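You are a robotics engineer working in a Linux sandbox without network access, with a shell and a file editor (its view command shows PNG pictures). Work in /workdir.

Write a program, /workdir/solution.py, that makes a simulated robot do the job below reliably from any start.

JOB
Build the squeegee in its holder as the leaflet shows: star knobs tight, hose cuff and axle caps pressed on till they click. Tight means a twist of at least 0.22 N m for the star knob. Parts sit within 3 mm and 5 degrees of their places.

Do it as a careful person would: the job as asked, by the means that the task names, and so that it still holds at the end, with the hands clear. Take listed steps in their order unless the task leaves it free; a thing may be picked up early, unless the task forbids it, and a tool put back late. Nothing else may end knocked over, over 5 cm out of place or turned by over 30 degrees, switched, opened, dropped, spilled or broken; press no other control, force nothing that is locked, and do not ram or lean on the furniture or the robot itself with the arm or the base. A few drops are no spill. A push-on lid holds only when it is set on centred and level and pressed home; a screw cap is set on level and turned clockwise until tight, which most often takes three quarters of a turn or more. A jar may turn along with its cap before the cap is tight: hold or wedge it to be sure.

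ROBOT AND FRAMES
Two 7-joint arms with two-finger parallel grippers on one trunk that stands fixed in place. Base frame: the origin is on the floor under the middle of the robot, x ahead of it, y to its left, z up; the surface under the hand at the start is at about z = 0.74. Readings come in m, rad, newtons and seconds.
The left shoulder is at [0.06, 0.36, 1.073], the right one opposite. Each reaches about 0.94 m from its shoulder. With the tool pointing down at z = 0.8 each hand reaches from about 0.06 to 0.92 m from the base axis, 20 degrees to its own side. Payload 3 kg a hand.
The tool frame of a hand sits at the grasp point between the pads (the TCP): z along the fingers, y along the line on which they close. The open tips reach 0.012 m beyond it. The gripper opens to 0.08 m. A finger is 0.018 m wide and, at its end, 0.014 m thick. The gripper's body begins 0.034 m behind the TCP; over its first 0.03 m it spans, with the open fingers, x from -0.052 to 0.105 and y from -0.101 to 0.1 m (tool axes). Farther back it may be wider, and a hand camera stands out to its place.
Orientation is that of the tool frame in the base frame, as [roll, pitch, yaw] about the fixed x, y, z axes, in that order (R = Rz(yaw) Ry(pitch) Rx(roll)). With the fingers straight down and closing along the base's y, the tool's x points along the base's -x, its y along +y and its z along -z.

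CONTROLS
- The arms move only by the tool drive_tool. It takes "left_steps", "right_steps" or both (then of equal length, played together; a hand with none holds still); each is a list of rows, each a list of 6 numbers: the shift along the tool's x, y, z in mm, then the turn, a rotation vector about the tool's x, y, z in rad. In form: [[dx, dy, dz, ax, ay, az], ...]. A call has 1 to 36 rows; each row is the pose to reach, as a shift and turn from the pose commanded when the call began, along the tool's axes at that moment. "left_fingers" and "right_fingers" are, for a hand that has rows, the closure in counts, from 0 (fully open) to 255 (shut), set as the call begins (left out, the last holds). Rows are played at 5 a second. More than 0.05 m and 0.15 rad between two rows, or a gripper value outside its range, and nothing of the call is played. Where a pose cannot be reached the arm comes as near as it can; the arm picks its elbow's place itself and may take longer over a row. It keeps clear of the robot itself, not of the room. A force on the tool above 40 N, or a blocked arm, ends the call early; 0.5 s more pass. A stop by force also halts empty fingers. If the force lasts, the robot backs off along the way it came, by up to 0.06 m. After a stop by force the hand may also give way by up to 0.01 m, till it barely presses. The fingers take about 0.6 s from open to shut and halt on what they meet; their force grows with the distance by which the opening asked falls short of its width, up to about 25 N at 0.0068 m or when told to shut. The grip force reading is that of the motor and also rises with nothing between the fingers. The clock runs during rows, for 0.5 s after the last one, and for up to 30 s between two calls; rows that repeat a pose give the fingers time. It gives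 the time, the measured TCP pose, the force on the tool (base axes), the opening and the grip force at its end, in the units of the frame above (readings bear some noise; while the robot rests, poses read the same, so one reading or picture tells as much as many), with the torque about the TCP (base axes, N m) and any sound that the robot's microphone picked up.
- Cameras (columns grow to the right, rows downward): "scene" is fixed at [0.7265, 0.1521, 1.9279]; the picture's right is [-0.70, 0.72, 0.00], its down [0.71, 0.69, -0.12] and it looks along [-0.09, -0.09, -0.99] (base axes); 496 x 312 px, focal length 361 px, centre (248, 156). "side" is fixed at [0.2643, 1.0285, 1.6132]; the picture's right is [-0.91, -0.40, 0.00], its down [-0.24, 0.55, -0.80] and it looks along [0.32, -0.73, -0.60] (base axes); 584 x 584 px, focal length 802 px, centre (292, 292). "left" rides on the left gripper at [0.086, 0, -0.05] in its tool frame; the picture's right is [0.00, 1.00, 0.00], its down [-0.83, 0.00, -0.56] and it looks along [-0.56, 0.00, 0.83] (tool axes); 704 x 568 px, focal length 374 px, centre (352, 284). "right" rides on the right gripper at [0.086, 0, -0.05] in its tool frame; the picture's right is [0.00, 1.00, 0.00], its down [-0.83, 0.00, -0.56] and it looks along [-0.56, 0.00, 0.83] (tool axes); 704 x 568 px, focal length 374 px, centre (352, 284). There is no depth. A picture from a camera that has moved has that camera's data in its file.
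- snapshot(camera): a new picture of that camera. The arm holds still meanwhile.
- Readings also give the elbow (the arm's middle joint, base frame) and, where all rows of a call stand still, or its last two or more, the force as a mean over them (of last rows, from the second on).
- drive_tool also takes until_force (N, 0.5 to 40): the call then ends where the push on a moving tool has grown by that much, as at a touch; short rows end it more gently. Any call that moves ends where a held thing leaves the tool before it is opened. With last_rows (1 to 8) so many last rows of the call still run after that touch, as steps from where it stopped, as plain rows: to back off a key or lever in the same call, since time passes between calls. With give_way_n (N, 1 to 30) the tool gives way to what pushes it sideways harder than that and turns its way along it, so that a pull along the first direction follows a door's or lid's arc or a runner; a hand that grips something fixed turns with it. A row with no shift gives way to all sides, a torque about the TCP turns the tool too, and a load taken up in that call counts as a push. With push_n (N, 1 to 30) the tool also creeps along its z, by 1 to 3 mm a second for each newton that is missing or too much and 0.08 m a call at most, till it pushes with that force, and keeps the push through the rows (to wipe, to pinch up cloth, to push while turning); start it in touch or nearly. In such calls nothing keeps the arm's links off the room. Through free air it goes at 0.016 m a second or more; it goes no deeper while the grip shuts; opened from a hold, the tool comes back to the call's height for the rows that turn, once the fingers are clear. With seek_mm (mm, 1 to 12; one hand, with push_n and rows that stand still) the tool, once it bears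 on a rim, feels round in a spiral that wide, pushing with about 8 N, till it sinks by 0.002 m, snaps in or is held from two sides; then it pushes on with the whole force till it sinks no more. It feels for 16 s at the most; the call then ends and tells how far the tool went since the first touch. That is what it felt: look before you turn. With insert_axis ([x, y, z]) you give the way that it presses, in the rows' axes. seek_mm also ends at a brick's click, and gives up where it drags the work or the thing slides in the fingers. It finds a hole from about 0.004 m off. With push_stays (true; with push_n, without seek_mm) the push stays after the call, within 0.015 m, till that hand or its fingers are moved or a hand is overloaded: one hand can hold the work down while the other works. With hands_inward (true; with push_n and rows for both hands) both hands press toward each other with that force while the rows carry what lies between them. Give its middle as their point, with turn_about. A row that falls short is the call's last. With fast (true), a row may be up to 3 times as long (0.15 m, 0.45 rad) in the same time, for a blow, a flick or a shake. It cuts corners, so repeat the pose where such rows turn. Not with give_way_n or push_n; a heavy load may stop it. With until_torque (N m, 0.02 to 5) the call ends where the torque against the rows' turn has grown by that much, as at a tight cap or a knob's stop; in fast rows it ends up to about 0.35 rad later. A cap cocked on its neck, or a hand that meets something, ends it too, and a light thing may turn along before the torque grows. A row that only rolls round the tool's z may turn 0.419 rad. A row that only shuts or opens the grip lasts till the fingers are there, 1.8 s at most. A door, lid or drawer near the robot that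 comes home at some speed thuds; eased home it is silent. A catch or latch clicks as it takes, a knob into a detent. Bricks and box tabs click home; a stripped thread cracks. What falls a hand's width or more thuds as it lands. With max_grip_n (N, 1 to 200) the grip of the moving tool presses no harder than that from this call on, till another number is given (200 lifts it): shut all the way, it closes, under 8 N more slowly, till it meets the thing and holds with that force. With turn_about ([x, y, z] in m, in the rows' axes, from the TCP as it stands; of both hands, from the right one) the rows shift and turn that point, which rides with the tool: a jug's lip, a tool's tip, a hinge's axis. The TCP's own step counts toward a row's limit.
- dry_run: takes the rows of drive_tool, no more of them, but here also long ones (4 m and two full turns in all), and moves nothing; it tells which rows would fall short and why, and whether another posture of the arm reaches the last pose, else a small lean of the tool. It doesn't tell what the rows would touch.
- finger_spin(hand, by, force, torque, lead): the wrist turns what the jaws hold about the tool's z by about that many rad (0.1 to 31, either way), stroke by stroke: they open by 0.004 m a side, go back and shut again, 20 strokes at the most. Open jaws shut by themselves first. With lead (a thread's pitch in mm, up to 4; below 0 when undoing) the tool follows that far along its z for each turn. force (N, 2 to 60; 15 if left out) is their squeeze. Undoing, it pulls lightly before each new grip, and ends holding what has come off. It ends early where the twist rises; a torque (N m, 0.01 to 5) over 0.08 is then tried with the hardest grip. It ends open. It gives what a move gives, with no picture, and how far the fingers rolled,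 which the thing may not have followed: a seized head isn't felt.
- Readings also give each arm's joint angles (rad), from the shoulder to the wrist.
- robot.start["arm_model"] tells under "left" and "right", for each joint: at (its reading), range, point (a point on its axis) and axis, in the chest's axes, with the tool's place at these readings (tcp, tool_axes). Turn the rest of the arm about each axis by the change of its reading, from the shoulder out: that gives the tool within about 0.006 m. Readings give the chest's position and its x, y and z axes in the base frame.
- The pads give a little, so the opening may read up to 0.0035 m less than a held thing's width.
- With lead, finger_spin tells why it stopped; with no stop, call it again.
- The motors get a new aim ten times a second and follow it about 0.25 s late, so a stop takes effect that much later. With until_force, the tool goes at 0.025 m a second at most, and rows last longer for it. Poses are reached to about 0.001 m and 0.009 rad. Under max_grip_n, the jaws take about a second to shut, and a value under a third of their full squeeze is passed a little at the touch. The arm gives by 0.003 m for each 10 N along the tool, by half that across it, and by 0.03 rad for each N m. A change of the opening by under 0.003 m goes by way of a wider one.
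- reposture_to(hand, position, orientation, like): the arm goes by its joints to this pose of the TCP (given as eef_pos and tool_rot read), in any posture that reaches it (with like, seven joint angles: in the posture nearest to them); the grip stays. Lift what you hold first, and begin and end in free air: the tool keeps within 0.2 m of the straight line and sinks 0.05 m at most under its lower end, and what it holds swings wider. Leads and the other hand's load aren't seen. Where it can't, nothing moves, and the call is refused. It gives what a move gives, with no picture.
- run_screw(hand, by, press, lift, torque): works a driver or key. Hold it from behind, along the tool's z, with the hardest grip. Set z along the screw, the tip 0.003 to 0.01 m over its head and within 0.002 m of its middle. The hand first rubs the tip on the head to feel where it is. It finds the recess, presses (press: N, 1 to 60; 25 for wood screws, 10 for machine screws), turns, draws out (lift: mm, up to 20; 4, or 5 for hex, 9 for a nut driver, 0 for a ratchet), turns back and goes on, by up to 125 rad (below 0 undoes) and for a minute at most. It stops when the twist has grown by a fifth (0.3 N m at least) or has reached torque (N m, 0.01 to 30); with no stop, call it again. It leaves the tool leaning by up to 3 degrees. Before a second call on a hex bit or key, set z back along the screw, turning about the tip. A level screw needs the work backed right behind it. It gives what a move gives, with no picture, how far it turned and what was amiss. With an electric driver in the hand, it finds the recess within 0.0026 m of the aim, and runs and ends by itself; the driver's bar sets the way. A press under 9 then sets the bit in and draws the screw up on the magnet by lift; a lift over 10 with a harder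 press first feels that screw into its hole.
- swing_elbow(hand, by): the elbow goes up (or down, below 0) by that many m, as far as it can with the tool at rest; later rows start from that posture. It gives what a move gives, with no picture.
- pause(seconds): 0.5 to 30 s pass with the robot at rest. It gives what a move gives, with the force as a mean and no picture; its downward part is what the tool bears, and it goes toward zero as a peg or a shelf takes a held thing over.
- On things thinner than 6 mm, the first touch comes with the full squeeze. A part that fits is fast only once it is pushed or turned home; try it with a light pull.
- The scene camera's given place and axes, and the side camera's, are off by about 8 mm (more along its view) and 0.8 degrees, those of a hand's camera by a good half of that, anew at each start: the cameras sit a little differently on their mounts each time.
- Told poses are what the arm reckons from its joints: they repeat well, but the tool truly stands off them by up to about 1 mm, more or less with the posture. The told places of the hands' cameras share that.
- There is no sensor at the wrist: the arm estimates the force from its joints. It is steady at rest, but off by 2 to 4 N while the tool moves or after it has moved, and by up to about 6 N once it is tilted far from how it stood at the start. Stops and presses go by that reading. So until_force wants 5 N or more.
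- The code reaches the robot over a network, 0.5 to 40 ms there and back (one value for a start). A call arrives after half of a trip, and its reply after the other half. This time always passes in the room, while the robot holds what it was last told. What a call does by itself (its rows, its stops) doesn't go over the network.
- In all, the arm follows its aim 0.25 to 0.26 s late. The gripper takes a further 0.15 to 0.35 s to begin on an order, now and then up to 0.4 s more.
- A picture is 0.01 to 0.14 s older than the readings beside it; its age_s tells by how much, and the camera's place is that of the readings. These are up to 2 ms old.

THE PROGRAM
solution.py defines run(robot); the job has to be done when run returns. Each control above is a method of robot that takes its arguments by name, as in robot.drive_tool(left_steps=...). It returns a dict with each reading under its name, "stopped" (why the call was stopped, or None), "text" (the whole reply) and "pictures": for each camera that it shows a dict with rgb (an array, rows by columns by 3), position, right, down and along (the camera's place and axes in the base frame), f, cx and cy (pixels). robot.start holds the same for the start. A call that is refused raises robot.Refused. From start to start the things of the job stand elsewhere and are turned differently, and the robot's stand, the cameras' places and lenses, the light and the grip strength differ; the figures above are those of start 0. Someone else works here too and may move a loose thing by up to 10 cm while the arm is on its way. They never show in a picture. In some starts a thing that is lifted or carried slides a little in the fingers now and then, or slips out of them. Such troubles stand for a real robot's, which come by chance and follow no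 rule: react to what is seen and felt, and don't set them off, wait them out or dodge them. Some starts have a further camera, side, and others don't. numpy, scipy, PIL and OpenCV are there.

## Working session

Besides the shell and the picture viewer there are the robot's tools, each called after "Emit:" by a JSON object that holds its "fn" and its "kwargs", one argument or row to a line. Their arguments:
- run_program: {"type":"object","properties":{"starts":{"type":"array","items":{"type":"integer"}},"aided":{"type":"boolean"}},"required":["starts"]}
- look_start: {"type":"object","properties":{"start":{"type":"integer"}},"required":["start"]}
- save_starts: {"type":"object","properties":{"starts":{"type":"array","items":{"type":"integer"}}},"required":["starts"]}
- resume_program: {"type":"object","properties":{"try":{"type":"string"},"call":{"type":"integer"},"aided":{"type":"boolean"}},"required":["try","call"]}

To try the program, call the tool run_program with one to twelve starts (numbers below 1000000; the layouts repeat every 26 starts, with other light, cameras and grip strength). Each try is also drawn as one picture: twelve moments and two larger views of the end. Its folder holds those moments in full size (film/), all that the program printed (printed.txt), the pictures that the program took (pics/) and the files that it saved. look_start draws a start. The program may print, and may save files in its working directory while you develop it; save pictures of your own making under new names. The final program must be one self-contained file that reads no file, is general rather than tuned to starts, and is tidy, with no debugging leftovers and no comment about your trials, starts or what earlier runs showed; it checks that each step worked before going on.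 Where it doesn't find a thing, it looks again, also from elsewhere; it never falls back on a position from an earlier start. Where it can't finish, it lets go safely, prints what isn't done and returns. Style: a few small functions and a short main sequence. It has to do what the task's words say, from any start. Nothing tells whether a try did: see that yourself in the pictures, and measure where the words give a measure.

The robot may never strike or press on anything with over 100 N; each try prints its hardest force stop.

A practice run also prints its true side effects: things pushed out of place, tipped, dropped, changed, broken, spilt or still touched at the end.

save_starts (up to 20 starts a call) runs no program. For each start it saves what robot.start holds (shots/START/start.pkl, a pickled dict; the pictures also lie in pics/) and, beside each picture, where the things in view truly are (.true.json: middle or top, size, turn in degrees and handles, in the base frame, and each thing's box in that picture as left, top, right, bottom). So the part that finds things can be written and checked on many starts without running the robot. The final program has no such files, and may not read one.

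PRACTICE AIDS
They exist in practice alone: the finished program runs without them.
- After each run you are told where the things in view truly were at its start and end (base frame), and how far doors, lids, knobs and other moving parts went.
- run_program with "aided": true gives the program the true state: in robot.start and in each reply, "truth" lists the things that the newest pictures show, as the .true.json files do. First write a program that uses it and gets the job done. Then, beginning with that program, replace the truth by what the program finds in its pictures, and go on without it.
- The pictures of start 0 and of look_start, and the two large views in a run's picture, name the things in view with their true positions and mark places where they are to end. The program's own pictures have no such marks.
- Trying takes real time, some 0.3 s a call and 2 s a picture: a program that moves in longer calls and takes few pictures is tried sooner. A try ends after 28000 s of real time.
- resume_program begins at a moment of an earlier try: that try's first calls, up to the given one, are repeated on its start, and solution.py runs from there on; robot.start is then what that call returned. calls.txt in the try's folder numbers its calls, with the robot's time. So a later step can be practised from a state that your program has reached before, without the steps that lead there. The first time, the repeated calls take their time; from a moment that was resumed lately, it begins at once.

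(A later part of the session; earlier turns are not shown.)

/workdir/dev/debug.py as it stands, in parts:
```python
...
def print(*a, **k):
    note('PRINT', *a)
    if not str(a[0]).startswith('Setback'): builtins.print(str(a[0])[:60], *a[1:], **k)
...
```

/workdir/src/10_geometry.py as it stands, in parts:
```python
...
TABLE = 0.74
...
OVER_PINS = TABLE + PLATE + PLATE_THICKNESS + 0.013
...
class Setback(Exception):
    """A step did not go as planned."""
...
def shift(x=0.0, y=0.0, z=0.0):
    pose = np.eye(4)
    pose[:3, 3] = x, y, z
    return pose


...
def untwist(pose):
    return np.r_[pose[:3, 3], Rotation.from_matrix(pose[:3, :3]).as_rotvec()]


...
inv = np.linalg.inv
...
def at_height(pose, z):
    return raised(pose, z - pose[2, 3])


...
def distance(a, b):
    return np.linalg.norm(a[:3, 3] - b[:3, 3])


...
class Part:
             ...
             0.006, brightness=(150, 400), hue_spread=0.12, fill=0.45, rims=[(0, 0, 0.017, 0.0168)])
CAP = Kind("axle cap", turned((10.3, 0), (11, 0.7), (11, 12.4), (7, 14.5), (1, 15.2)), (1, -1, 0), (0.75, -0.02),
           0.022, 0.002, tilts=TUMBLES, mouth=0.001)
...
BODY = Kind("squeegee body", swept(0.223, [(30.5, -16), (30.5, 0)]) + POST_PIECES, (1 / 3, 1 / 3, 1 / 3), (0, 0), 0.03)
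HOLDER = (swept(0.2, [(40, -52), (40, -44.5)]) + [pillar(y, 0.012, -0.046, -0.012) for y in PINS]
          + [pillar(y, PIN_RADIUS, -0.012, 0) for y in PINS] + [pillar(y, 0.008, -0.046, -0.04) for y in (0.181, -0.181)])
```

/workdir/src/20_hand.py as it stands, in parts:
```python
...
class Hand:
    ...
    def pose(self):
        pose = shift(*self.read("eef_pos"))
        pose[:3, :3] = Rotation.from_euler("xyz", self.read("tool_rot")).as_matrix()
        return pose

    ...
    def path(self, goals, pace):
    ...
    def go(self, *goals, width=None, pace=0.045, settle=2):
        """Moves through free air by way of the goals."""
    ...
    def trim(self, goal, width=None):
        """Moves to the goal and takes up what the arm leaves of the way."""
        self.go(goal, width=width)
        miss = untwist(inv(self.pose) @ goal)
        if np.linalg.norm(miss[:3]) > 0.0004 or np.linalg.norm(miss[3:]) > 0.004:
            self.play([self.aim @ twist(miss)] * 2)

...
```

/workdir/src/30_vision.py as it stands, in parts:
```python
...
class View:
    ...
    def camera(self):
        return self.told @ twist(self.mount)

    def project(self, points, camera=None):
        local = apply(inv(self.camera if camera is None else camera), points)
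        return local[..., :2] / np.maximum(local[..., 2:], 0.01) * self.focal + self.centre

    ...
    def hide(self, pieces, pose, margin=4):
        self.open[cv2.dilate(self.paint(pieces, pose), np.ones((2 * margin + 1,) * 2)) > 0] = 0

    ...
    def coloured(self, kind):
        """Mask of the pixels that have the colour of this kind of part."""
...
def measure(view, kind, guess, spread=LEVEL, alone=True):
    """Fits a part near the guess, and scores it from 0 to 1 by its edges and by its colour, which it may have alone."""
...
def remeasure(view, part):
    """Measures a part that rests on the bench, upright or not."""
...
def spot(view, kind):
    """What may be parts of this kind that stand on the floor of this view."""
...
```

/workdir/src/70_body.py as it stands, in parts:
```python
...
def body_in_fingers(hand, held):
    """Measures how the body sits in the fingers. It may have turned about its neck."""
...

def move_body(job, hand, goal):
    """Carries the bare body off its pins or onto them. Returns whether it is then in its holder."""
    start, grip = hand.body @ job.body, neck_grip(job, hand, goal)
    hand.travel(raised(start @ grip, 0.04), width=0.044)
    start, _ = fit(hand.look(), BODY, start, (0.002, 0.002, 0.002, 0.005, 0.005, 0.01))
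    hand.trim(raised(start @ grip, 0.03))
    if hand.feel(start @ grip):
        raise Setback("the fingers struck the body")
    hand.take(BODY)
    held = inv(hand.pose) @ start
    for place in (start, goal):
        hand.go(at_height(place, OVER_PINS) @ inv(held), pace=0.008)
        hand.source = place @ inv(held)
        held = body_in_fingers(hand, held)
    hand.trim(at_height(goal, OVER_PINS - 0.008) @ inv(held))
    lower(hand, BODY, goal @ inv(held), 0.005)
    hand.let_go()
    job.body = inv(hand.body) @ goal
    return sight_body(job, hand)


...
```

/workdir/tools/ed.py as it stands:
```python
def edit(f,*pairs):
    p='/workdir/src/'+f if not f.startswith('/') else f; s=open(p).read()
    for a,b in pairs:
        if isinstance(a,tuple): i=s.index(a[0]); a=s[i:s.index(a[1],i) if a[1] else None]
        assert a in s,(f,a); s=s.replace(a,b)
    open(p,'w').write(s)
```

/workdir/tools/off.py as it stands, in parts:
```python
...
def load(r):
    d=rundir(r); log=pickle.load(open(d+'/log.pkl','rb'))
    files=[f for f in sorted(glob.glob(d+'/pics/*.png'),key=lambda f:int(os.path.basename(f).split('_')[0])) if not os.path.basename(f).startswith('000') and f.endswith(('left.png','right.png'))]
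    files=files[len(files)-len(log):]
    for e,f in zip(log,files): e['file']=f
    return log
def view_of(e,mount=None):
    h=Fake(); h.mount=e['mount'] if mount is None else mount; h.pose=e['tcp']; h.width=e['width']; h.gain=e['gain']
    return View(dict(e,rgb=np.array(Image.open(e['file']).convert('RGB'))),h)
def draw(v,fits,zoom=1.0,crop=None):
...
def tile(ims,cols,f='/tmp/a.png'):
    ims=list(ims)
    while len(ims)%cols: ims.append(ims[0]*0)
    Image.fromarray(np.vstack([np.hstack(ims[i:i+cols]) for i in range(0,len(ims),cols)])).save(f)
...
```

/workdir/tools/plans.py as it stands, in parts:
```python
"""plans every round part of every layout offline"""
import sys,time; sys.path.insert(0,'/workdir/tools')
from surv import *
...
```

View /workdir/runs/030_start133/film.png

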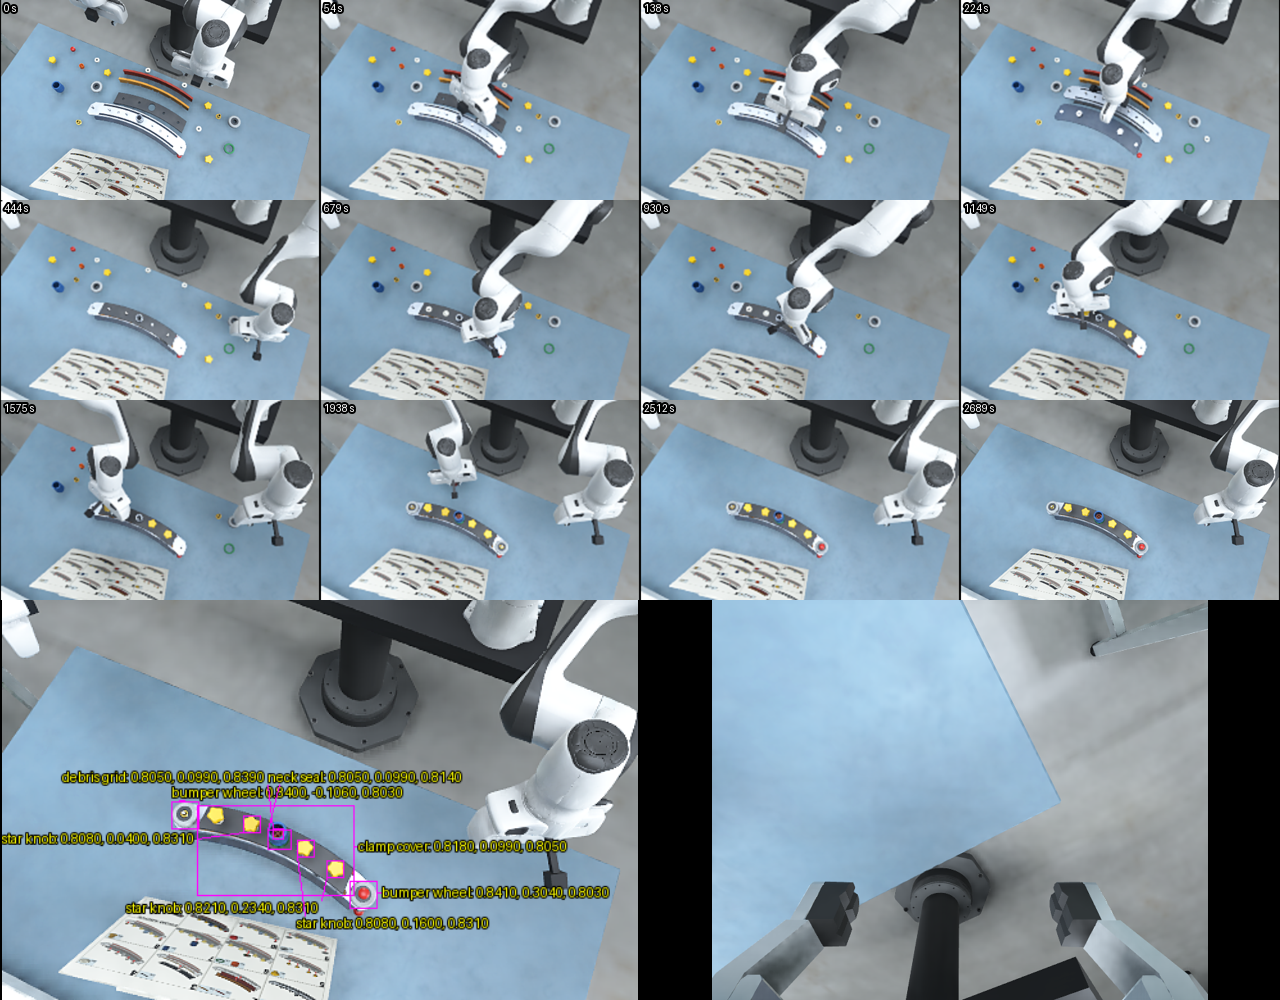

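```bash
cd /workdir && for d in runs/029_start81 runs/029_start107 runs/028_start81 runs/030_start133; do grep LOOSE $d/trace.txt | grep -oE "LOOSE [0-9]+|\('cap', 8[^)]*\)|\('knob'" | tr '\n' ' '; echo; done; cat > /tmp/c.py <<'E'
import sys; sys.path.insert(0,'/workdir/tools')
from off import *
log=load('/workdir/runs/030_start133'); P=shift(.867,.309,TABLE); ims=[]
for i,e in enumerate(log[:40]):
    if e['cam']!='left' or e['body'] is None: continue
    v=view_of(e); uv=v.project(P[:3,3]+[0,0,.008])
    if not(0<uv[0]<704 and 0<uv[1]<568): continue
    col=v.coloured(CAP); x,y=uv.astype(int); n=col[max(y-25,0):y+25,max(x-25,0):x+25].sum()
    if n<15: continue
    v2=view_of(e); v2.hide(BODY.pieces+HOLDER,e['body'])
    m=measure(v2,CAP,P); print(i,e['tag'],np.round(v.camera[:3,3],2),n,round(m.score,2),round(remeasure(v2,Part(CAP,P)).score,2),[ (np.round(p.pose[:2,3],3),round(p.score,2)) for p in spot(v2,CAP) if distance(p.pose,P)<.03])
    im=draw(v2,[('axle cap',m.pose)],2.5,(*uv,240)); cv2.putText(im,str(i),(4,16),0,0.5,(255,0,255),2); ims.append(im)
tile(ims[:12],4)
E
python3 /tmp/c.py
```

```text
LOOSE 19 ('knob' ('cap', 867, 309, 0.59) ('knob' ('knob' ('knob' 
LOOSE 19 ('knob' ('knob' ('knob' ('knob' 
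LOOSE 19 ('knob' ('cap', 867, 309, 0.59) ('knob' ('knob' ('knob' 
LOOSE 18 ('knob' ('knob' ('knob' ('knob' 
12 look_at_bench [0.79 0.55 1.09] 593 0.72 0.72 [(array([0.868, 0.318]), np.float64(0.04))]
20 look_at_bench [0.87 0.4  1.01] 538 0.0 0.0 []
22 look_at_bench [0.87 0.16 1.01] 385 0.0 0.0 [(array([0.874, 0.308]), 0.0)]
27 sight_body [0.8  0.1  1.04] 91 0.0 0.0 []
31 move_body [0.8  0.02 0.9 ] 31 0.0 0.0 []
33 body_in_fingers [0.72 0.06 0.89] 531 0.0 0.0 []
38 body_in_fingers [0.72 0.06 0.89] 576 0.0 0.0 []
```

View /tmp/a.png

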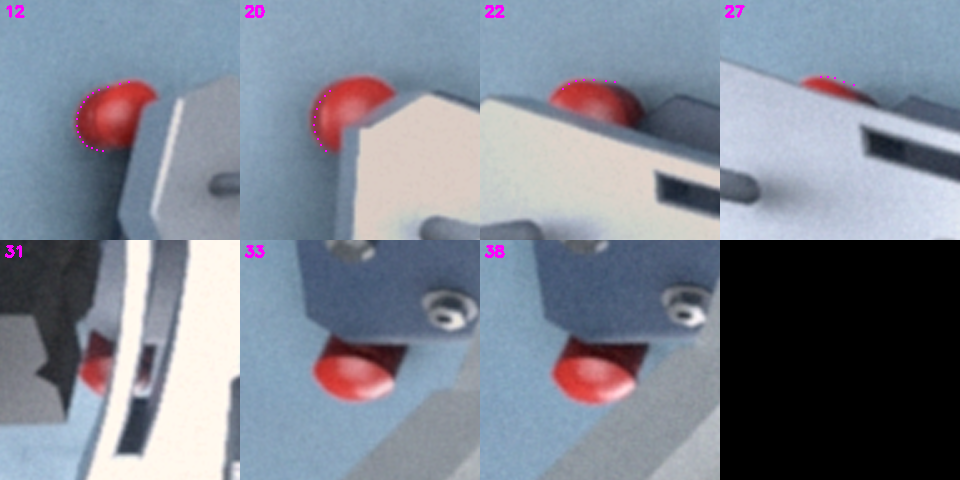

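```bash
cd /workdir && cat > /tmp/c.py <<'E'
import sys; sys.path.insert(0,'/workdir/tools')
from off import *
for d in sorted(glob.glob('/workdir/runs/030_start1*')+glob.glob('/workdir/runs/029_start*')):
    log=pickle.load(open(d+'/log.pkl','rb')); out=[]
    for i,e in enumerate(log):
        if e['tag']=='body_in_fingers':
            f=max(e['fits'],key=lambda f:f[3]); o=untwist(inv(e['body'])@f[2])*1000; out.append(f"v{i} s{f[3]:.2f} {np.round(o).astype(int).tolist()}")
    if out: print(d[-12:],' | '.join(out))
E
python3 /tmp/c.py; python3 tools/off.py runs/030_start129 2 0.8 19 20
```

```text
029_start107 v30 s0.54 [0, -1, 30, -61, -4, -20] | v31 s0.65 [-79, 39, 30, -11, -19, -33] | v36 s0.71 [-79, 39, 32, -6, 35, -37] | v37 s0.71 [1, 0, 28, 24, 4, -3]
/029_start81 v20 s0.54 [1, -1, 29, -31, -9, -13] | v21 s0.68 [-79, -40, 27, -15, -18, 81] | v27 s0.56 [-77, -42, 28, -7, -29, 88] | v28 s0.61 [-1, 0, 28, -9, -17, -3]
030_start112 v18 s0.64 [0, -1, 30, 39, 25, 36] | v19 s0.61 [-96, -40, 30, -1, 10, 69] | v26 s0.64 [-97, -40, 30, 1, 16, 71] | v27 s0.68 [-1, 0, 29, 5, -2, 4]
030_start115 v17 s0.41 [-1, -1, 22, 12, -11, -52] | v18 s0.68 [-95, -39, 31, -10, 0, 59] | v25 s0.76 [-95, -39, 29, 2, -21, 64] | v26 s0.68 [0, 0, 30, -4, 2, 1]
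030_start118 v19 s0.54 [1, 1, 31, -56, 12, -34] | v20 s0.68 [-82, 40, 32, -15, 28, -90] | v25 s0.71 [-85, 37, 32, -10, 30, -90] | v26 s0.68 [0, 0, 30, -6, 26, -2]
030_start129 v19 s0.38 [-1, 6, 16, -52, 11, -18] | v20 s0.13 [-93, 37, 37, -49, -8, -25]
030_start133 v32 s0.68 [0, -1, 29, -53, 22, -28] | v33 s0.76 [-78, 39, 29, -3, 18, -46] | v38 s0.64 [-80, 40, 28, -3, -6, -42] | v39 s0.57 [1, 0, 32, 2, 9, -3]
```

View /tmp/a.png

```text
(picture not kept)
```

```bash
cd /workdir && python3 - <<'E'
import sys; sys.path.insert(0,'/workdir/tools')
from off import *
a=load('runs/030_start114'); b=load('runs/030_start109')
ims=[draw(view_of(a[i]),[],0.62) for i in (20,21,22)]
for d in ('runs/030_start109',):
    fs=sorted(glob.glob(d+'/film/*')); print(fs)
ims+=[draw(view_of(b[i]),[],0.62) for i in (17,19,20)]
tile(ims,3,'/tmp/b.png')
E
```

```text
['runs/030_start109/film/00_0s.png', 'runs/030_start109/film/01_18s.png', 'runs/030_start109/film/02_33s.png', 'runs/030_start109/film/03_55s.png', 'runs/030_start109/film/04_75s.png', 'runs/030_start109/film/05_94s.png', 'runs/030_start109/film/06_118s.png', 'runs/030_start109/film/07_139s.png', 'runs/030_start109/film/08_179s.png', 'runs/030_start109/film/09_226s.png', 'runs/030_start109/film/10_258s.png', 'runs/030_start109/film/11_296s.png']
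```

View /tmp/b.png

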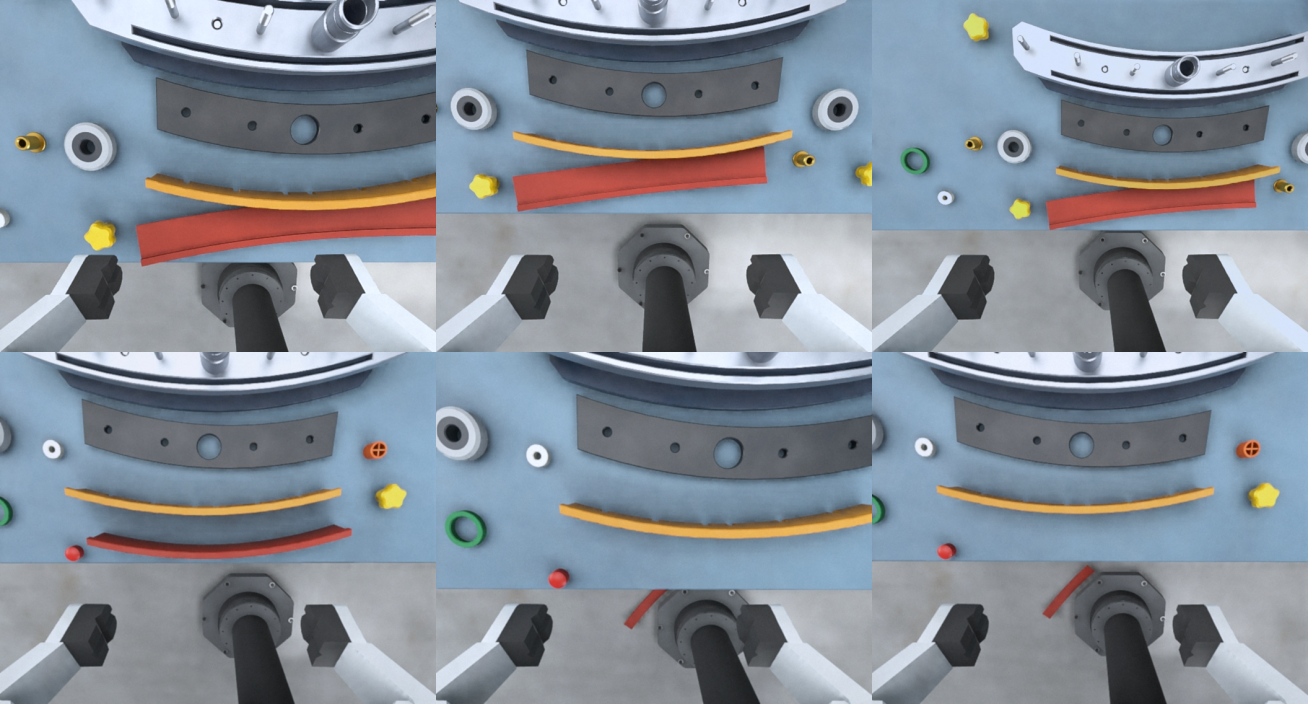

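```bash
cd /workdir && cp -r src /tmp/src_030 && python3 - <<'E'
import sys; sys.path.insert(0,'tools')
from ed import edit
edit('70_body.py',
(('def move_body(job, hand, goal):','    start, grip = hand.body @ job.body'),
'''def hover(hand, held, place):
    """Holds the body over a place. If it has caught on a pin, it is levelled till it comes free."""
    over = at_height(place, OVER_PINS)
    for _ in range(4):
        hand.go(over @ inv(held), pace=0.008)
        hand.source, lag = place @ inv(held), distance(hand.pose, over @ inv(held))
        held = body_in_fingers(hand, held)
        if lag < 0.003 and abs(untwist(inv(over) @ hand.pose @ held)[3]) < 0.04:
            return held
    raise Setback("the body hangs askew")


def move_body(job, hand, goal):
    """Carries the bare body off its pins or onto them. Returns whether it is then in its holder."""
'''),
(('    held = inv(hand.pose) @ start\n','    hand.trim(at_height(goal, OVER_PINS - 0.008)'),
'''    held = hover(hand, hover(hand, inv(hand.pose) @ start, start), goal)
'''))
E
cat tools/ed.py; sed -n '/^def hover/,/^def clear_away/p' src/70_body.py
```

```text
def edit(f,*pairs):
    p='/workdir/src/'+f if not f.startswith('/') else f; s=open(p).read()
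    for a,b in pairs:
        if isinstance(a,tuple): i=s.index(a[0]); a=s[i:s.index(a[1],i) if a[1] else None]
        assert a in s,(f,a); s=s.replace(a,b)
    open(p,'w').write(s)
def hover(hand, held, place):
    """Holds the body over a place. If it has caught on a pin, it is levelled till it comes free."""
    over = at_height(place, OVER_PINS)
    for _ in range(4):
        hand.go(over @ inv(held), pace=0.008)
        hand.source, lag = place @ inv(held), distance(hand.pose, over @ inv(held))
        held = body_in_fingers(hand, held)
        if lag < 0.003 and abs(untwist(inv(over) @ hand.pose @ held)[3]) < 0.04:
            return held
    raise Setback("the body hangs askew")


def move_body(job, hand, goal):
    """Carries the bare body off its pins or onto them. Returns whether it is then in its holder."""
    start, grip = hand.body @ job.body, neck_grip(job, hand, goal)
    hand.travel(raised(start @ grip, 0.04), width=0.044)
    start, _ = fit(hand.look(), BODY, start, (0.002, 0.002, 0.002, 0.005, 0.005, 0.01))
    hand.trim(raised(start @ grip, 0.03))
    if hand.feel(start @ grip):
        raise Setback("the fingers struck the body")
    hand.take(BODY)
    held = hover(hand, hover(hand, inv(hand.pose) @ start, start), goal)
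    hand.trim(at_height(goal, OVER_PINS - 0.008) @ inv(held))
    lower(hand, BODY, goal @ inv(held), 0.005)
    hand.let_go()
    job.body = inv(hand.body) @ goal
    return sight_body(job, hand)


def clear_away(job, find, *details):
```

```bash
cd /workdir; wc -l src/*.py; cat build.sh; cat src/10_geometry.py src/20_hand.py
```

```text
  244 src/10_geometry.py
  171 src/20_hand.py
  373 src/30_vision.py
  149 src/40_survey.py
  248 src/45_plan.py
   45 src/48_check.py
  132 src/50_arcs.py
  218 src/60_round.py
  128 src/70_body.py
   73 src/80_run.py
 1781 total
#!/bin/bash
# build.sh final | build.sh [before-hooks file] ; DEV='python line' is appended after the hooks
cd /workdir
if [ "$1" = final ]; then cat src/*.py > solution.py
else cat src/*.py "$@" dev/debug.py > solution.py; echo "$DEV" >> solution.py; fi
python3 -m py_compile solution.py
"""Builds the squeegee in its holder, step by step as the leaflet shows.

Each hand first calibrates its camera on the slots of the squeegee body. Each part is then
found by its colour, measured by fitting its outline, measured again in the fingers, set on
with a guarded move and checked. The tool leans away from the shoulder to gain reach.
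Lengths are in metres and angles in radians; a pose is a 4 x 4 matrix in the base frame.
"""
import re
from contextlib import suppress
from copy import copy
from dataclasses import dataclass, field, replace
from functools import cache, partial
from itertools import product

import cv2
import numpy as np
from scipy.optimize import least_squares
from scipy.spatial.transform import Rotation

TABLE = 0.74
PLATE, PLATE_THICKNESS = 0.052, 0.016   # the top of the body over the bench
COVER_TOP = TABLE + PLATE + 0.018
ARC = 0.6                   # radius of the body, the strips and the cover
SLOTS, SLOT_HALF_WIDTH, SLOT_END = (-0.0213, 0.0227), 0.0032, 0.1727
STUDS, AXLES = (0.135, 0.06, -0.06, -0.135), (0.205, -0.205)
STUD_TOP, AXLE_TOP, NECK_TOP = 0.0345, 0.0315, 0.047     # over the top of the body
LOBE = 2 * np.pi / 5        # from one lobe of a knob to the next
LEAD = 0.00125 / 2 / np.pi  # how far a knob sinks for each radian
THREAD = 12 * np.pi         # how far a knob turns at least before it meets its washer
GRIP = 33                   # N; the pads then slip on a knob at about 0.4 N m, which spares the thread
UPPER_ARM, FOREARM = 0.3266, 0.3928
OVER_PINS = TABLE + PLATE + PLATE_THICKNESS + 0.013
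AWKWARD = 2.5               # the cost from which a way to grip a part is avoided
TRAVEL = 0.93               # height of the TCP between places
POSTURE = [-0.25, 0.25, 0, 2.0, -0.1, 0.7, -2.8]    # joint angles of an arm at rest


class Setback(Exception):
    """A step did not go as planned."""


# ---------------------------------------------------------------- poses

def shift(x=0.0, y=0.0, z=0.0):
    pose = np.eye(4)
    pose[:3, 3] = x, y, z
    return pose


def turn(x=0.0, y=0.0, z=0.0):
    pose = np.eye(4)
    pose[:3, :3] = Rotation.from_rotvec([x, y, z]).as_matrix()
    return pose


def twist(step):
    return shift(*step[:3]) @ turn(*step[3:])


def untwist(pose):
    return np.r_[pose[:3, 3], Rotation.from_matrix(pose[:3, :3]).as_rotvec()]


def apply(pose, points):
    return np.asarray(points) @ pose[:3, :3].T + pose[:3, 3]


inv = np.linalg.inv
DOWN = np.diag([-1.0, 1.0, -1.0, 1.0])


def tool(position, yaw, lean=0.0, roll=0.0):
    """A tool pose. At yaw 0 the camera is on the robot's side; a lean lifts the camera."""
    return shift(*position) @ turn(z=yaw) @ turn(y=lean) @ turn(x=roll) @ DOWN


def raised(pose, by):
    return shift(z=by) @ pose


def at_height(pose, z):
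    return raised(pose, z - pose[2, 3])


def heading(pose):
    return np.arctan2(pose[1, 0], pose[0, 0])


def wrapped(angle):
    return (angle + np.pi) % (2 * np.pi) - np.pi


def distance(a, b):
    return np.linalg.norm(a[:3, 3] - b[:3, 3])


def sag(y):
    """How far the arc runs ahead of its middle at y."""
    return ARC - np.sqrt(ARC ** 2 - np.square(y))


def on_arc(y, z=0.0, x=0.0):
    return shift(sag(y) + x, y, z)


def slid(pose, by):
    """The pose of an arc that has slid along itself."""
    return pose @ shift(ARC) @ turn(z=by / ARC) @ shift(-ARC)


# ---------------------------------------------------------------- parts

def ring(radius, z, count=32, lobes=0.0):
    angle = np.linspace(0, 2 * np.pi, count, endpoint=False)
    radius = radius + lobes * np.cos(5 * angle)
    return np.c_[radius * np.cos(angle), radius * np.sin(angle), np.full(count, z)]


def turned(*profile):
    """A convex turned piece, from (radius, height) pairs in millimetres."""
    return [np.vstack([ring(r / 1000, z / 1000) for r, z in profile])]


def pillar(y, radius, foot, top):
    """A round piece that stands on the arc at y."""
    return apply(on_arc(y), np.vstack([ring(radius, foot), ring(radius, top)]))


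def swept(half_length, *sections):
    """Convex pieces of an arc, from cross-sections of (half width, height) in millimetres."""
    pieces, stations = [], np.linspace(-half_length, half_length, 19)
    for section in sections:
        cuts = [[(sag(y) + side * w / 1000, y, z / 1000) for w, z in section for side in (-1, 1)]
                for y in stations]
        pieces += [np.array(a + b) for a, b in zip(cuts, cuts[1:])]
    return pieces


def star():
    """Convex pieces of the star knob: its hub and the wedges of its five-lobed head."""
    rings = [ring(r / 1000, z / 1000, 40, 0.00175) for r, z in ((14.9, 13.8), (15.7, 14.7), (15.7, 24), (13.7, 26))]
    wedges = [np.array([r[j] for r in rings for j in (i - 1, i)] + [(0, 0, 0.0138), (0, 0, 0.026)])
              for i in range(40)]
    return wedges + turned((8.2, 0), (9.2, 1), (9.2, 14))


@dataclass(eq=False)
class Kind:
    name: str
    pieces: list
    contrast: tuple         # weights of R, G and B in which the part outshines its background
    hue: tuple              # log(R/G) and log(B/G) under the bench's white balance, where it is pale
    grip_width: float
    grip_height: float = 0.002                  # of the fingertips over the part's foot
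    brightness: tuple = (25, 400)
    hue_spread: float = 0.3
    fill: float = 0.6                           # least share of its outline that has this colour
    rims: list = field(default_factory=list)    # dark holes in the top, as (x, y, z, radius)
    wall: float = 0.0                           # how far off its axis a ring is taken by its wall
    squeeze: float = GRIP
    tilts: tuple = ()                           # at which it rests when it has fallen over
    mouth: float = None                         # a radius at which its foot is hollow and its top is not

    def __post_init__(self):
        corners = np.vstack(self.pieces)
        radii = np.linalg.norm(corners[:, :2], axis=1)
        self.height, self.radius = corners[:, 2].max(), radii.max()
        self.grip_top = corners[radii > min(self.grip_width / 2, self.radius) - 0.0002, 2].max()
        self.widest = np.percentile(corners[radii > self.radius - 0.0002, 2], [0, 100])

    def resting(self, tilt):
        """Its pose with the top tilted toward -x, from the point of the bench under its middle."""
        pose = turn(y=-tilt) @ shift(z=-self.height / 2)
        return raised(pose, -apply(pose, np.vstack(self.pieces))[:, 2].min())


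@dataclass(eq=False)
class Part:
    kind: Kind
    pose: np.ndarray
    score: float = 0.0

    @property
    def middle(self):
        return self.pose @ shift(z=self.kind.height / 2)

    @property
    def tilt(self):
        return np.arccos(np.clip(self.pose[2, 2], -1, 1))

    @property
    def fallen(self):
        return self.tilt > 0.5

    @property
    def floor(self):
        """The height of what a loose part rests on: the bench or, after a fall, the cover."""
        return COVER_TOP if self.middle[2, 3] > COVER_TOP else TABLE

    @property
    def corners(self):
        return apply(self.pose, np.vstack(self.kind.pieces))


WARM, WHITE = (1, 0, -1), (1, 0, 0)
TUMBLES = (np.pi / 2, np.pi)
STRIP = swept(0.17, [(1.4, 0), (2.2, 1), (2.2, 40)], [(4.8, 40), (4.8, 48.2), (4, 49)])
PLAIN = Kind("plain rubber strip", STRIP, (1, -1, 0), (0.85, -0.05), 0.0096)
NOTCHED = Kind("notched rubber strip", STRIP, (0, 1, -1), (0.41, -0.87), 0.0096)
COVER = Kind("clamp cover", swept(0.168, [(27.5, 0), (27.5, 9)]), (0, 0, -1), (-0.04, 0.09), 0.055,
             brightness=(40, 125), hue_spread=0.12)
WASHER = Kind("thick washer", turned((11.5, 0), (12.15, 0.6), (12.15, 7.4), (11.5, 8)), (2, 0, -1.3), (-0.02, 0.03),
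              0.024, brightness=(140, 400), hue_spread=0.11)
KNOB = Kind("star knob", star(), WARM, (0.04, -0.55), 0.034, 0.0085, brightness=(70, 400),
            tilts=(1.0, *TUMBLES), mouth=0.001)
GRID = Kind("debris grid", turned((11, 0), (11, 17.4), (10.4, 18)), WARM, (0.6, -0.41), 0.022, 0.0105, hue_spread=0.34,
            fill=0.45, tilts=TUMBLES, mouth=0.0)
SEAL = Kind("neck seal", turned((22, 0), (22.6, 0.7), (22.6, 7.3), (22, 8)), (-1, 2, -1), (-0.72, -0.32), 0.009,
            0.003, hue_spread=0.45, fill=0.45, wall=0.018, squeeze=6)
CUFF = Kind("hose cuff", turned((18.6, 0), (19.6, 1), (19.6, 49.6), (18.6, 50.6)), (-1.4, 0, 1), (-0.7, 0.55),
            0.039, 0.028, tilts=(np.pi / 2,))
BUSH = Kind("flanged bush", turned((11.4, 0), (11.9, 0.5), (11.9, 2.5)) + turned((8, 2.5), (8, 19.6), (6.5, 21)),
            WARM, (0.13, -0.52), 0.016, 0.005, hue_spread=0.4, tilts=(1.8, np.pi))
WHEEL = Kind("bumper wheel", turned((25.5, 0), (27, 1.5), (27, 15.5), (25.5, 17)), WHITE, (-0.03, 0.04), 0.054,
             0.006, brightness=(150, 400), hue_spread=0.12, fill=0.45, rims=[(0, 0, 0.017, 0.0168)])
CAP = Kind("axle cap", turned((10.3, 0), (11, 0.7), (11, 12.4), (7, 14.5), (1, 15.2)), (1, -1, 0), (0.75, -0.02),
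           0.022, 0.002, tilts=TUMBLES, mouth=0.001)
ARCS = (PLAIN, NOTCHED, COVER)
ROUND = (WASHER, KNOB, GRID, SEAL, CUFF, BUSH, WHEEL, CAP)
# What shows best of a part in the fingers and on the body, and which part marks another's post.
HUB = replace(WHEEL, pieces=turned((16.9, 18), (16.9, 18.1)), contrast=(-1, 0, 0), rims=[],
              brightness=(20, 130), hue_spread=0.25)
NECK = replace(HUB, name="neck", pieces=turned((13.6, 45.8), (12.6, 47)), contrast=WHITE,
               rims=[(0, 0, 0.0466, 0.0115)], brightness=(40, 400), fill=0.2)
SHOWING = {PLAIN: replace(PLAIN, pieces=STRIP[18:]), NOTCHED: replace(NOTCHED, pieces=STRIP[18:]), WHEEL: HUB,
           GRID: replace(GRID, pieces=turned((11.3, 9), (11.3, 17.4), (10.6, 18)))}
GUIDES = {KNOB: WASHER, GRID: NECK, CUFF: SEAL, WHEEL: BUSH, CAP: WHEEL}

PINS, PIN_RADIUS = (0.1, -0.1), 0.0035
POSTS = [(0, 0.015, NECK_TOP), *((y, 0.004, STUD_TOP) for y in STUDS), *((y, 0.004, AXLE_TOP) for y in AXLES)]
POST_PIECES = [pillar(y, radius, 0, top) for y, radius, top in POSTS]
BODY = Kind("squeegee body", swept(0.223, [(30.5, -16), (30.5, 0)]) + POST_PIECES, (1 / 3, 1 / 3, 1 / 3), (0, 0), 0.03)
HOLDER = (swept(0.2, [(40, -52), (40, -44.5)]) + [pillar(y, 0.012, -0.046, -0.012) for y in PINS]
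          + [pillar(y, PIN_RADIUS, -0.012, 0) for y in PINS] + [pillar(y, 0.008, -0.046, -0.04) for y in (0.181, -0.181)])


# ---------------------------------------------------------------- moving

class Hand:
    """One arm with its gripper and camera. Both hands share one dict of readings."""

    def __init__(self, robot, name, readings):
        self.robot, self.name, self.readings = robot, name, readings
        self.side = 1 if name == "left" else -1
        model = robot.start["arm_model"][name]
        self.shoulder = np.add(readings["chest position"], model["point"][0])
        self.aim = self.pose
        self.mount = np.zeros(6)        # true place of the camera, from its told place
        self.body = None                # the squeegee body as this hand sees it
        self.gain = bench_gain(robot.start["pictures"][name])
        self.source = None              # the pose in which it took what it holds
        self.clicked = False

    def read(self, what):
        return np.array(self.readings[f"{self.name}_{what}"])

    @property
    def pose(self):
        pose = shift(*self.read("eef_pos"))
        pose[:3, :3] = Rotation.from_euler("xyz", self.read("tool_rot")).as_matrix()
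        return pose

    @property
    def width(self):
        return float(self.read("gripper_width"))

    def bearing(self, position):
        return np.arctan2(position[1] - self.shoulder[1], position[0] - self.shoulder[0])

    def wrist(self, pose):
        """How far the shoulder is from the wrist along and across the tool, and the last joint's turn."""
        x, y, z = (self.shoulder - pose[:3, 3]) @ pose[:3, :3]
        middle = -self.side * 0.8
        return z + 0.207, np.hypot(x, y) - 0.088, middle + wrapped(np.arctan2(y, x) - middle)

    def angles(self, pose):
        """Position, tilt vector and yaw of a tool pose, the yaw within the wrist's travel."""
        axis = np.cross([0, 0, -1], pose[:3, 2])
        sine = np.linalg.norm(axis)
        tilt = axis * np.arctan2(sine, -pose[2, 2]) / max(sine, 1e-12)
        near = self.bearing(pose[:3, 3]) + self.wrist(pose)[2]
        return np.r_[pose[:3, 3], tilt, near + wrapped(heading(turn(*-tilt) @ pose @ DOWN) - near)]

    def reaches(self, *poses, spare=0.006):
        """Whether the arm is long enough for the poses, and its last two joints have the travel."""
        for along, across, roll in map(self.wrist, poses):
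            length = np.hypot(along, across)
            if not (0.25 < length < UPPER_ARM + FOREARM - spare and -3.55 < self.side * roll < 1.98):
                return False
            elbow = np.arccos((length ** 2 + FOREARM ** 2 - UPPER_ARM ** 2) / (2 * length * FOREARM))
            if np.arctan2(across, -along) - elbow < -0.33:
                return False
        return True

    def play(self, poses, width=None, **options):
        """Plays one row for each pose. Returns why the call ended early, or None."""
        rows = [untwist(inv(self.aim) @ pose) * [1000, 1000, 1000, 1, 1, 1] for pose in poses]
        options[self.name + "_steps"] = np.round(rows, 5).tolist()
        if width is not None:
            options[self.name + "_fingers"] = int(np.clip(round(255 * (1 - width / 0.08)), 0, 255))
        try:
            reply = self.robot.drive_tool(**options)
        except self.robot.Refused as refusal:
            raise Setback(f"a move was refused: {refusal}") from refusal
        self.readings.update(reply)
        self.clicked |= bool(re.search(r"heard:.*(click|snap)", reply["text"]))
        short = "out of reach" if "out of reach" in reply["text"] else None
        ended = reply["stopped"] or short
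        self.aim = self.pose if ended else poses[-1]
        return ended

    def path(self, goals, pace):
        poses, start = [], self.angles(self.aim)
        for goal in map(self.angles, goals):
            step = goal - start
            swing = np.linalg.norm(step[3:6]) + abs(step[6])
            count = int(max(np.linalg.norm(step[:3]) / pace, swing / 0.14)) + 1
            for q in np.linspace(start, goal, count + 1)[1:]:
                poses.append(shift(*q[:3]) @ turn(*q[3:6]) @ turn(z=q[6]) @ DOWN)
            start = goal
        return poses

    def go(self, *goals, width=None, pace=0.045, settle=2):
        """Moves through free air by way of the goals."""
        poses = self.path(goals, pace)
        poses += poses[-1:] * settle
        while poses:
            swings = [np.linalg.norm(untwist(inv(self.aim) @ pose)[3:]) for pose in poses[:36]]
            count = next((i for i, swing in enumerate(swings) if swing > 2.8), len(swings))
            ended = self.play(poses[:count], width)
            if ended:
                raise Setback(f"the {self.name} hand was stopped: {ended}")
            poses, width = poses[count:], None
        if settle:
            self.find_aim(0.001)

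    def find_aim(self, slack):
        """The arm's aim drifts from call to call, most under load; in free air it is the pose that is read."""
        if distance(self.pose, self.aim) > slack:
            self.aim = self.pose

    def trim(self, goal, width=None):
        """Moves to the goal and takes up what the arm leaves of the way."""
        self.go(goal, width=width)
        miss = untwist(inv(self.pose) @ goal)
        if np.linalg.norm(miss[:3]) > 0.0004 or np.linalg.norm(miss[3:]) > 0.004:
            self.play([self.aim @ twist(miss)] * 2)

    def travel(self, goal, width=None, height=TRAVEL, pace=0.045):
        """Goes up, across and down to the goal."""
        up = at_height(self.aim, max(height, self.aim[2, 3]))
        self.go(up, at_height(goal, max(height, goal[2, 3])), goal, width=width, pace=pace)

    def feel(self, *goals, force=6, pace=0.004):
        """Moves gently by way of the goals. Returns whether it met something."""
        poses = self.path(goals, pace)[:35]
        met = self.play(poses + poses[-1:], until_force=force)
        if met and force < 8:       # the reading jumps in free air too, so a light touch has to be felt twice
            poses = poses[np.argmin([distance(pose, self.pose) for pose in poses]) + 1:] + poses[-1:]
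            met = self.play(poses, until_force=force)
        return bool(met)

    def seek(self, force=10):
        """Presses down and feels round for the way in. Returns whether it found one."""
        ended = self.play([self.aim] * 2, push_n=force, seek_mm=4, insert_axis=(-self.aim[2, :3]).tolist())
        self.aim = self.pose
        return bool(ended)

    def grip(self, width, squeeze=GRIP):
        return self.play([self.aim], width, max_grip_n=squeeze)

    def holds(self, kind):
        return -0.005 < self.width - kind.grip_width < 0.009

    def take(self, kind, squeeze=None):
        """Shuts the fingers on a part and checks that they hold it."""
        struck = "force" in (self.grip(0, squeeze or kind.squeeze) or "") or distance(self.pose, self.aim) > 0.005
        if struck or not self.holds(kind):
            raise Setback(f"the fingers missed the {kind.name}")
        self.source, self.clicked = self.aim, False

    def let_go(self, play=0.008):
        self.grip(self.width + play)
        self.source = None
        self.go(raised(self.aim, 0.05))

    def look(self):
        return View(self.robot.snapshot(camera=self.name)["pictures"][self.name], self)

    @property
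    def twisted(self):
        """Whether the shoulder has drifted toward a posture in which it runs out of travel."""
        return abs(self.read("joint angles")[[0, 2]]).max() > 1.25

    def park(self):
        rest = tool(np.r_[self.shoulder[:2] + [0.62, self.side * 0.15], 1.0], -self.side * 2.6, 0.2)
        with suppress(Setback):
            if distance(self.aim, rest) > 0.01:
                self.travel(rest)
        if self.twisted and self.aim[2, 3] > TRAVEL - 0.01:
            with suppress(self.robot.Refused):
                self.readings.update(self.robot.reposture_to(
                    hand=self.name, position=rest[:3, 3].tolist(), like=POSTURE,
                    orientation=Rotation.from_matrix(rest[:3, :3]).as_euler("xyz").tolist()))
                self.aim = self.pose
```

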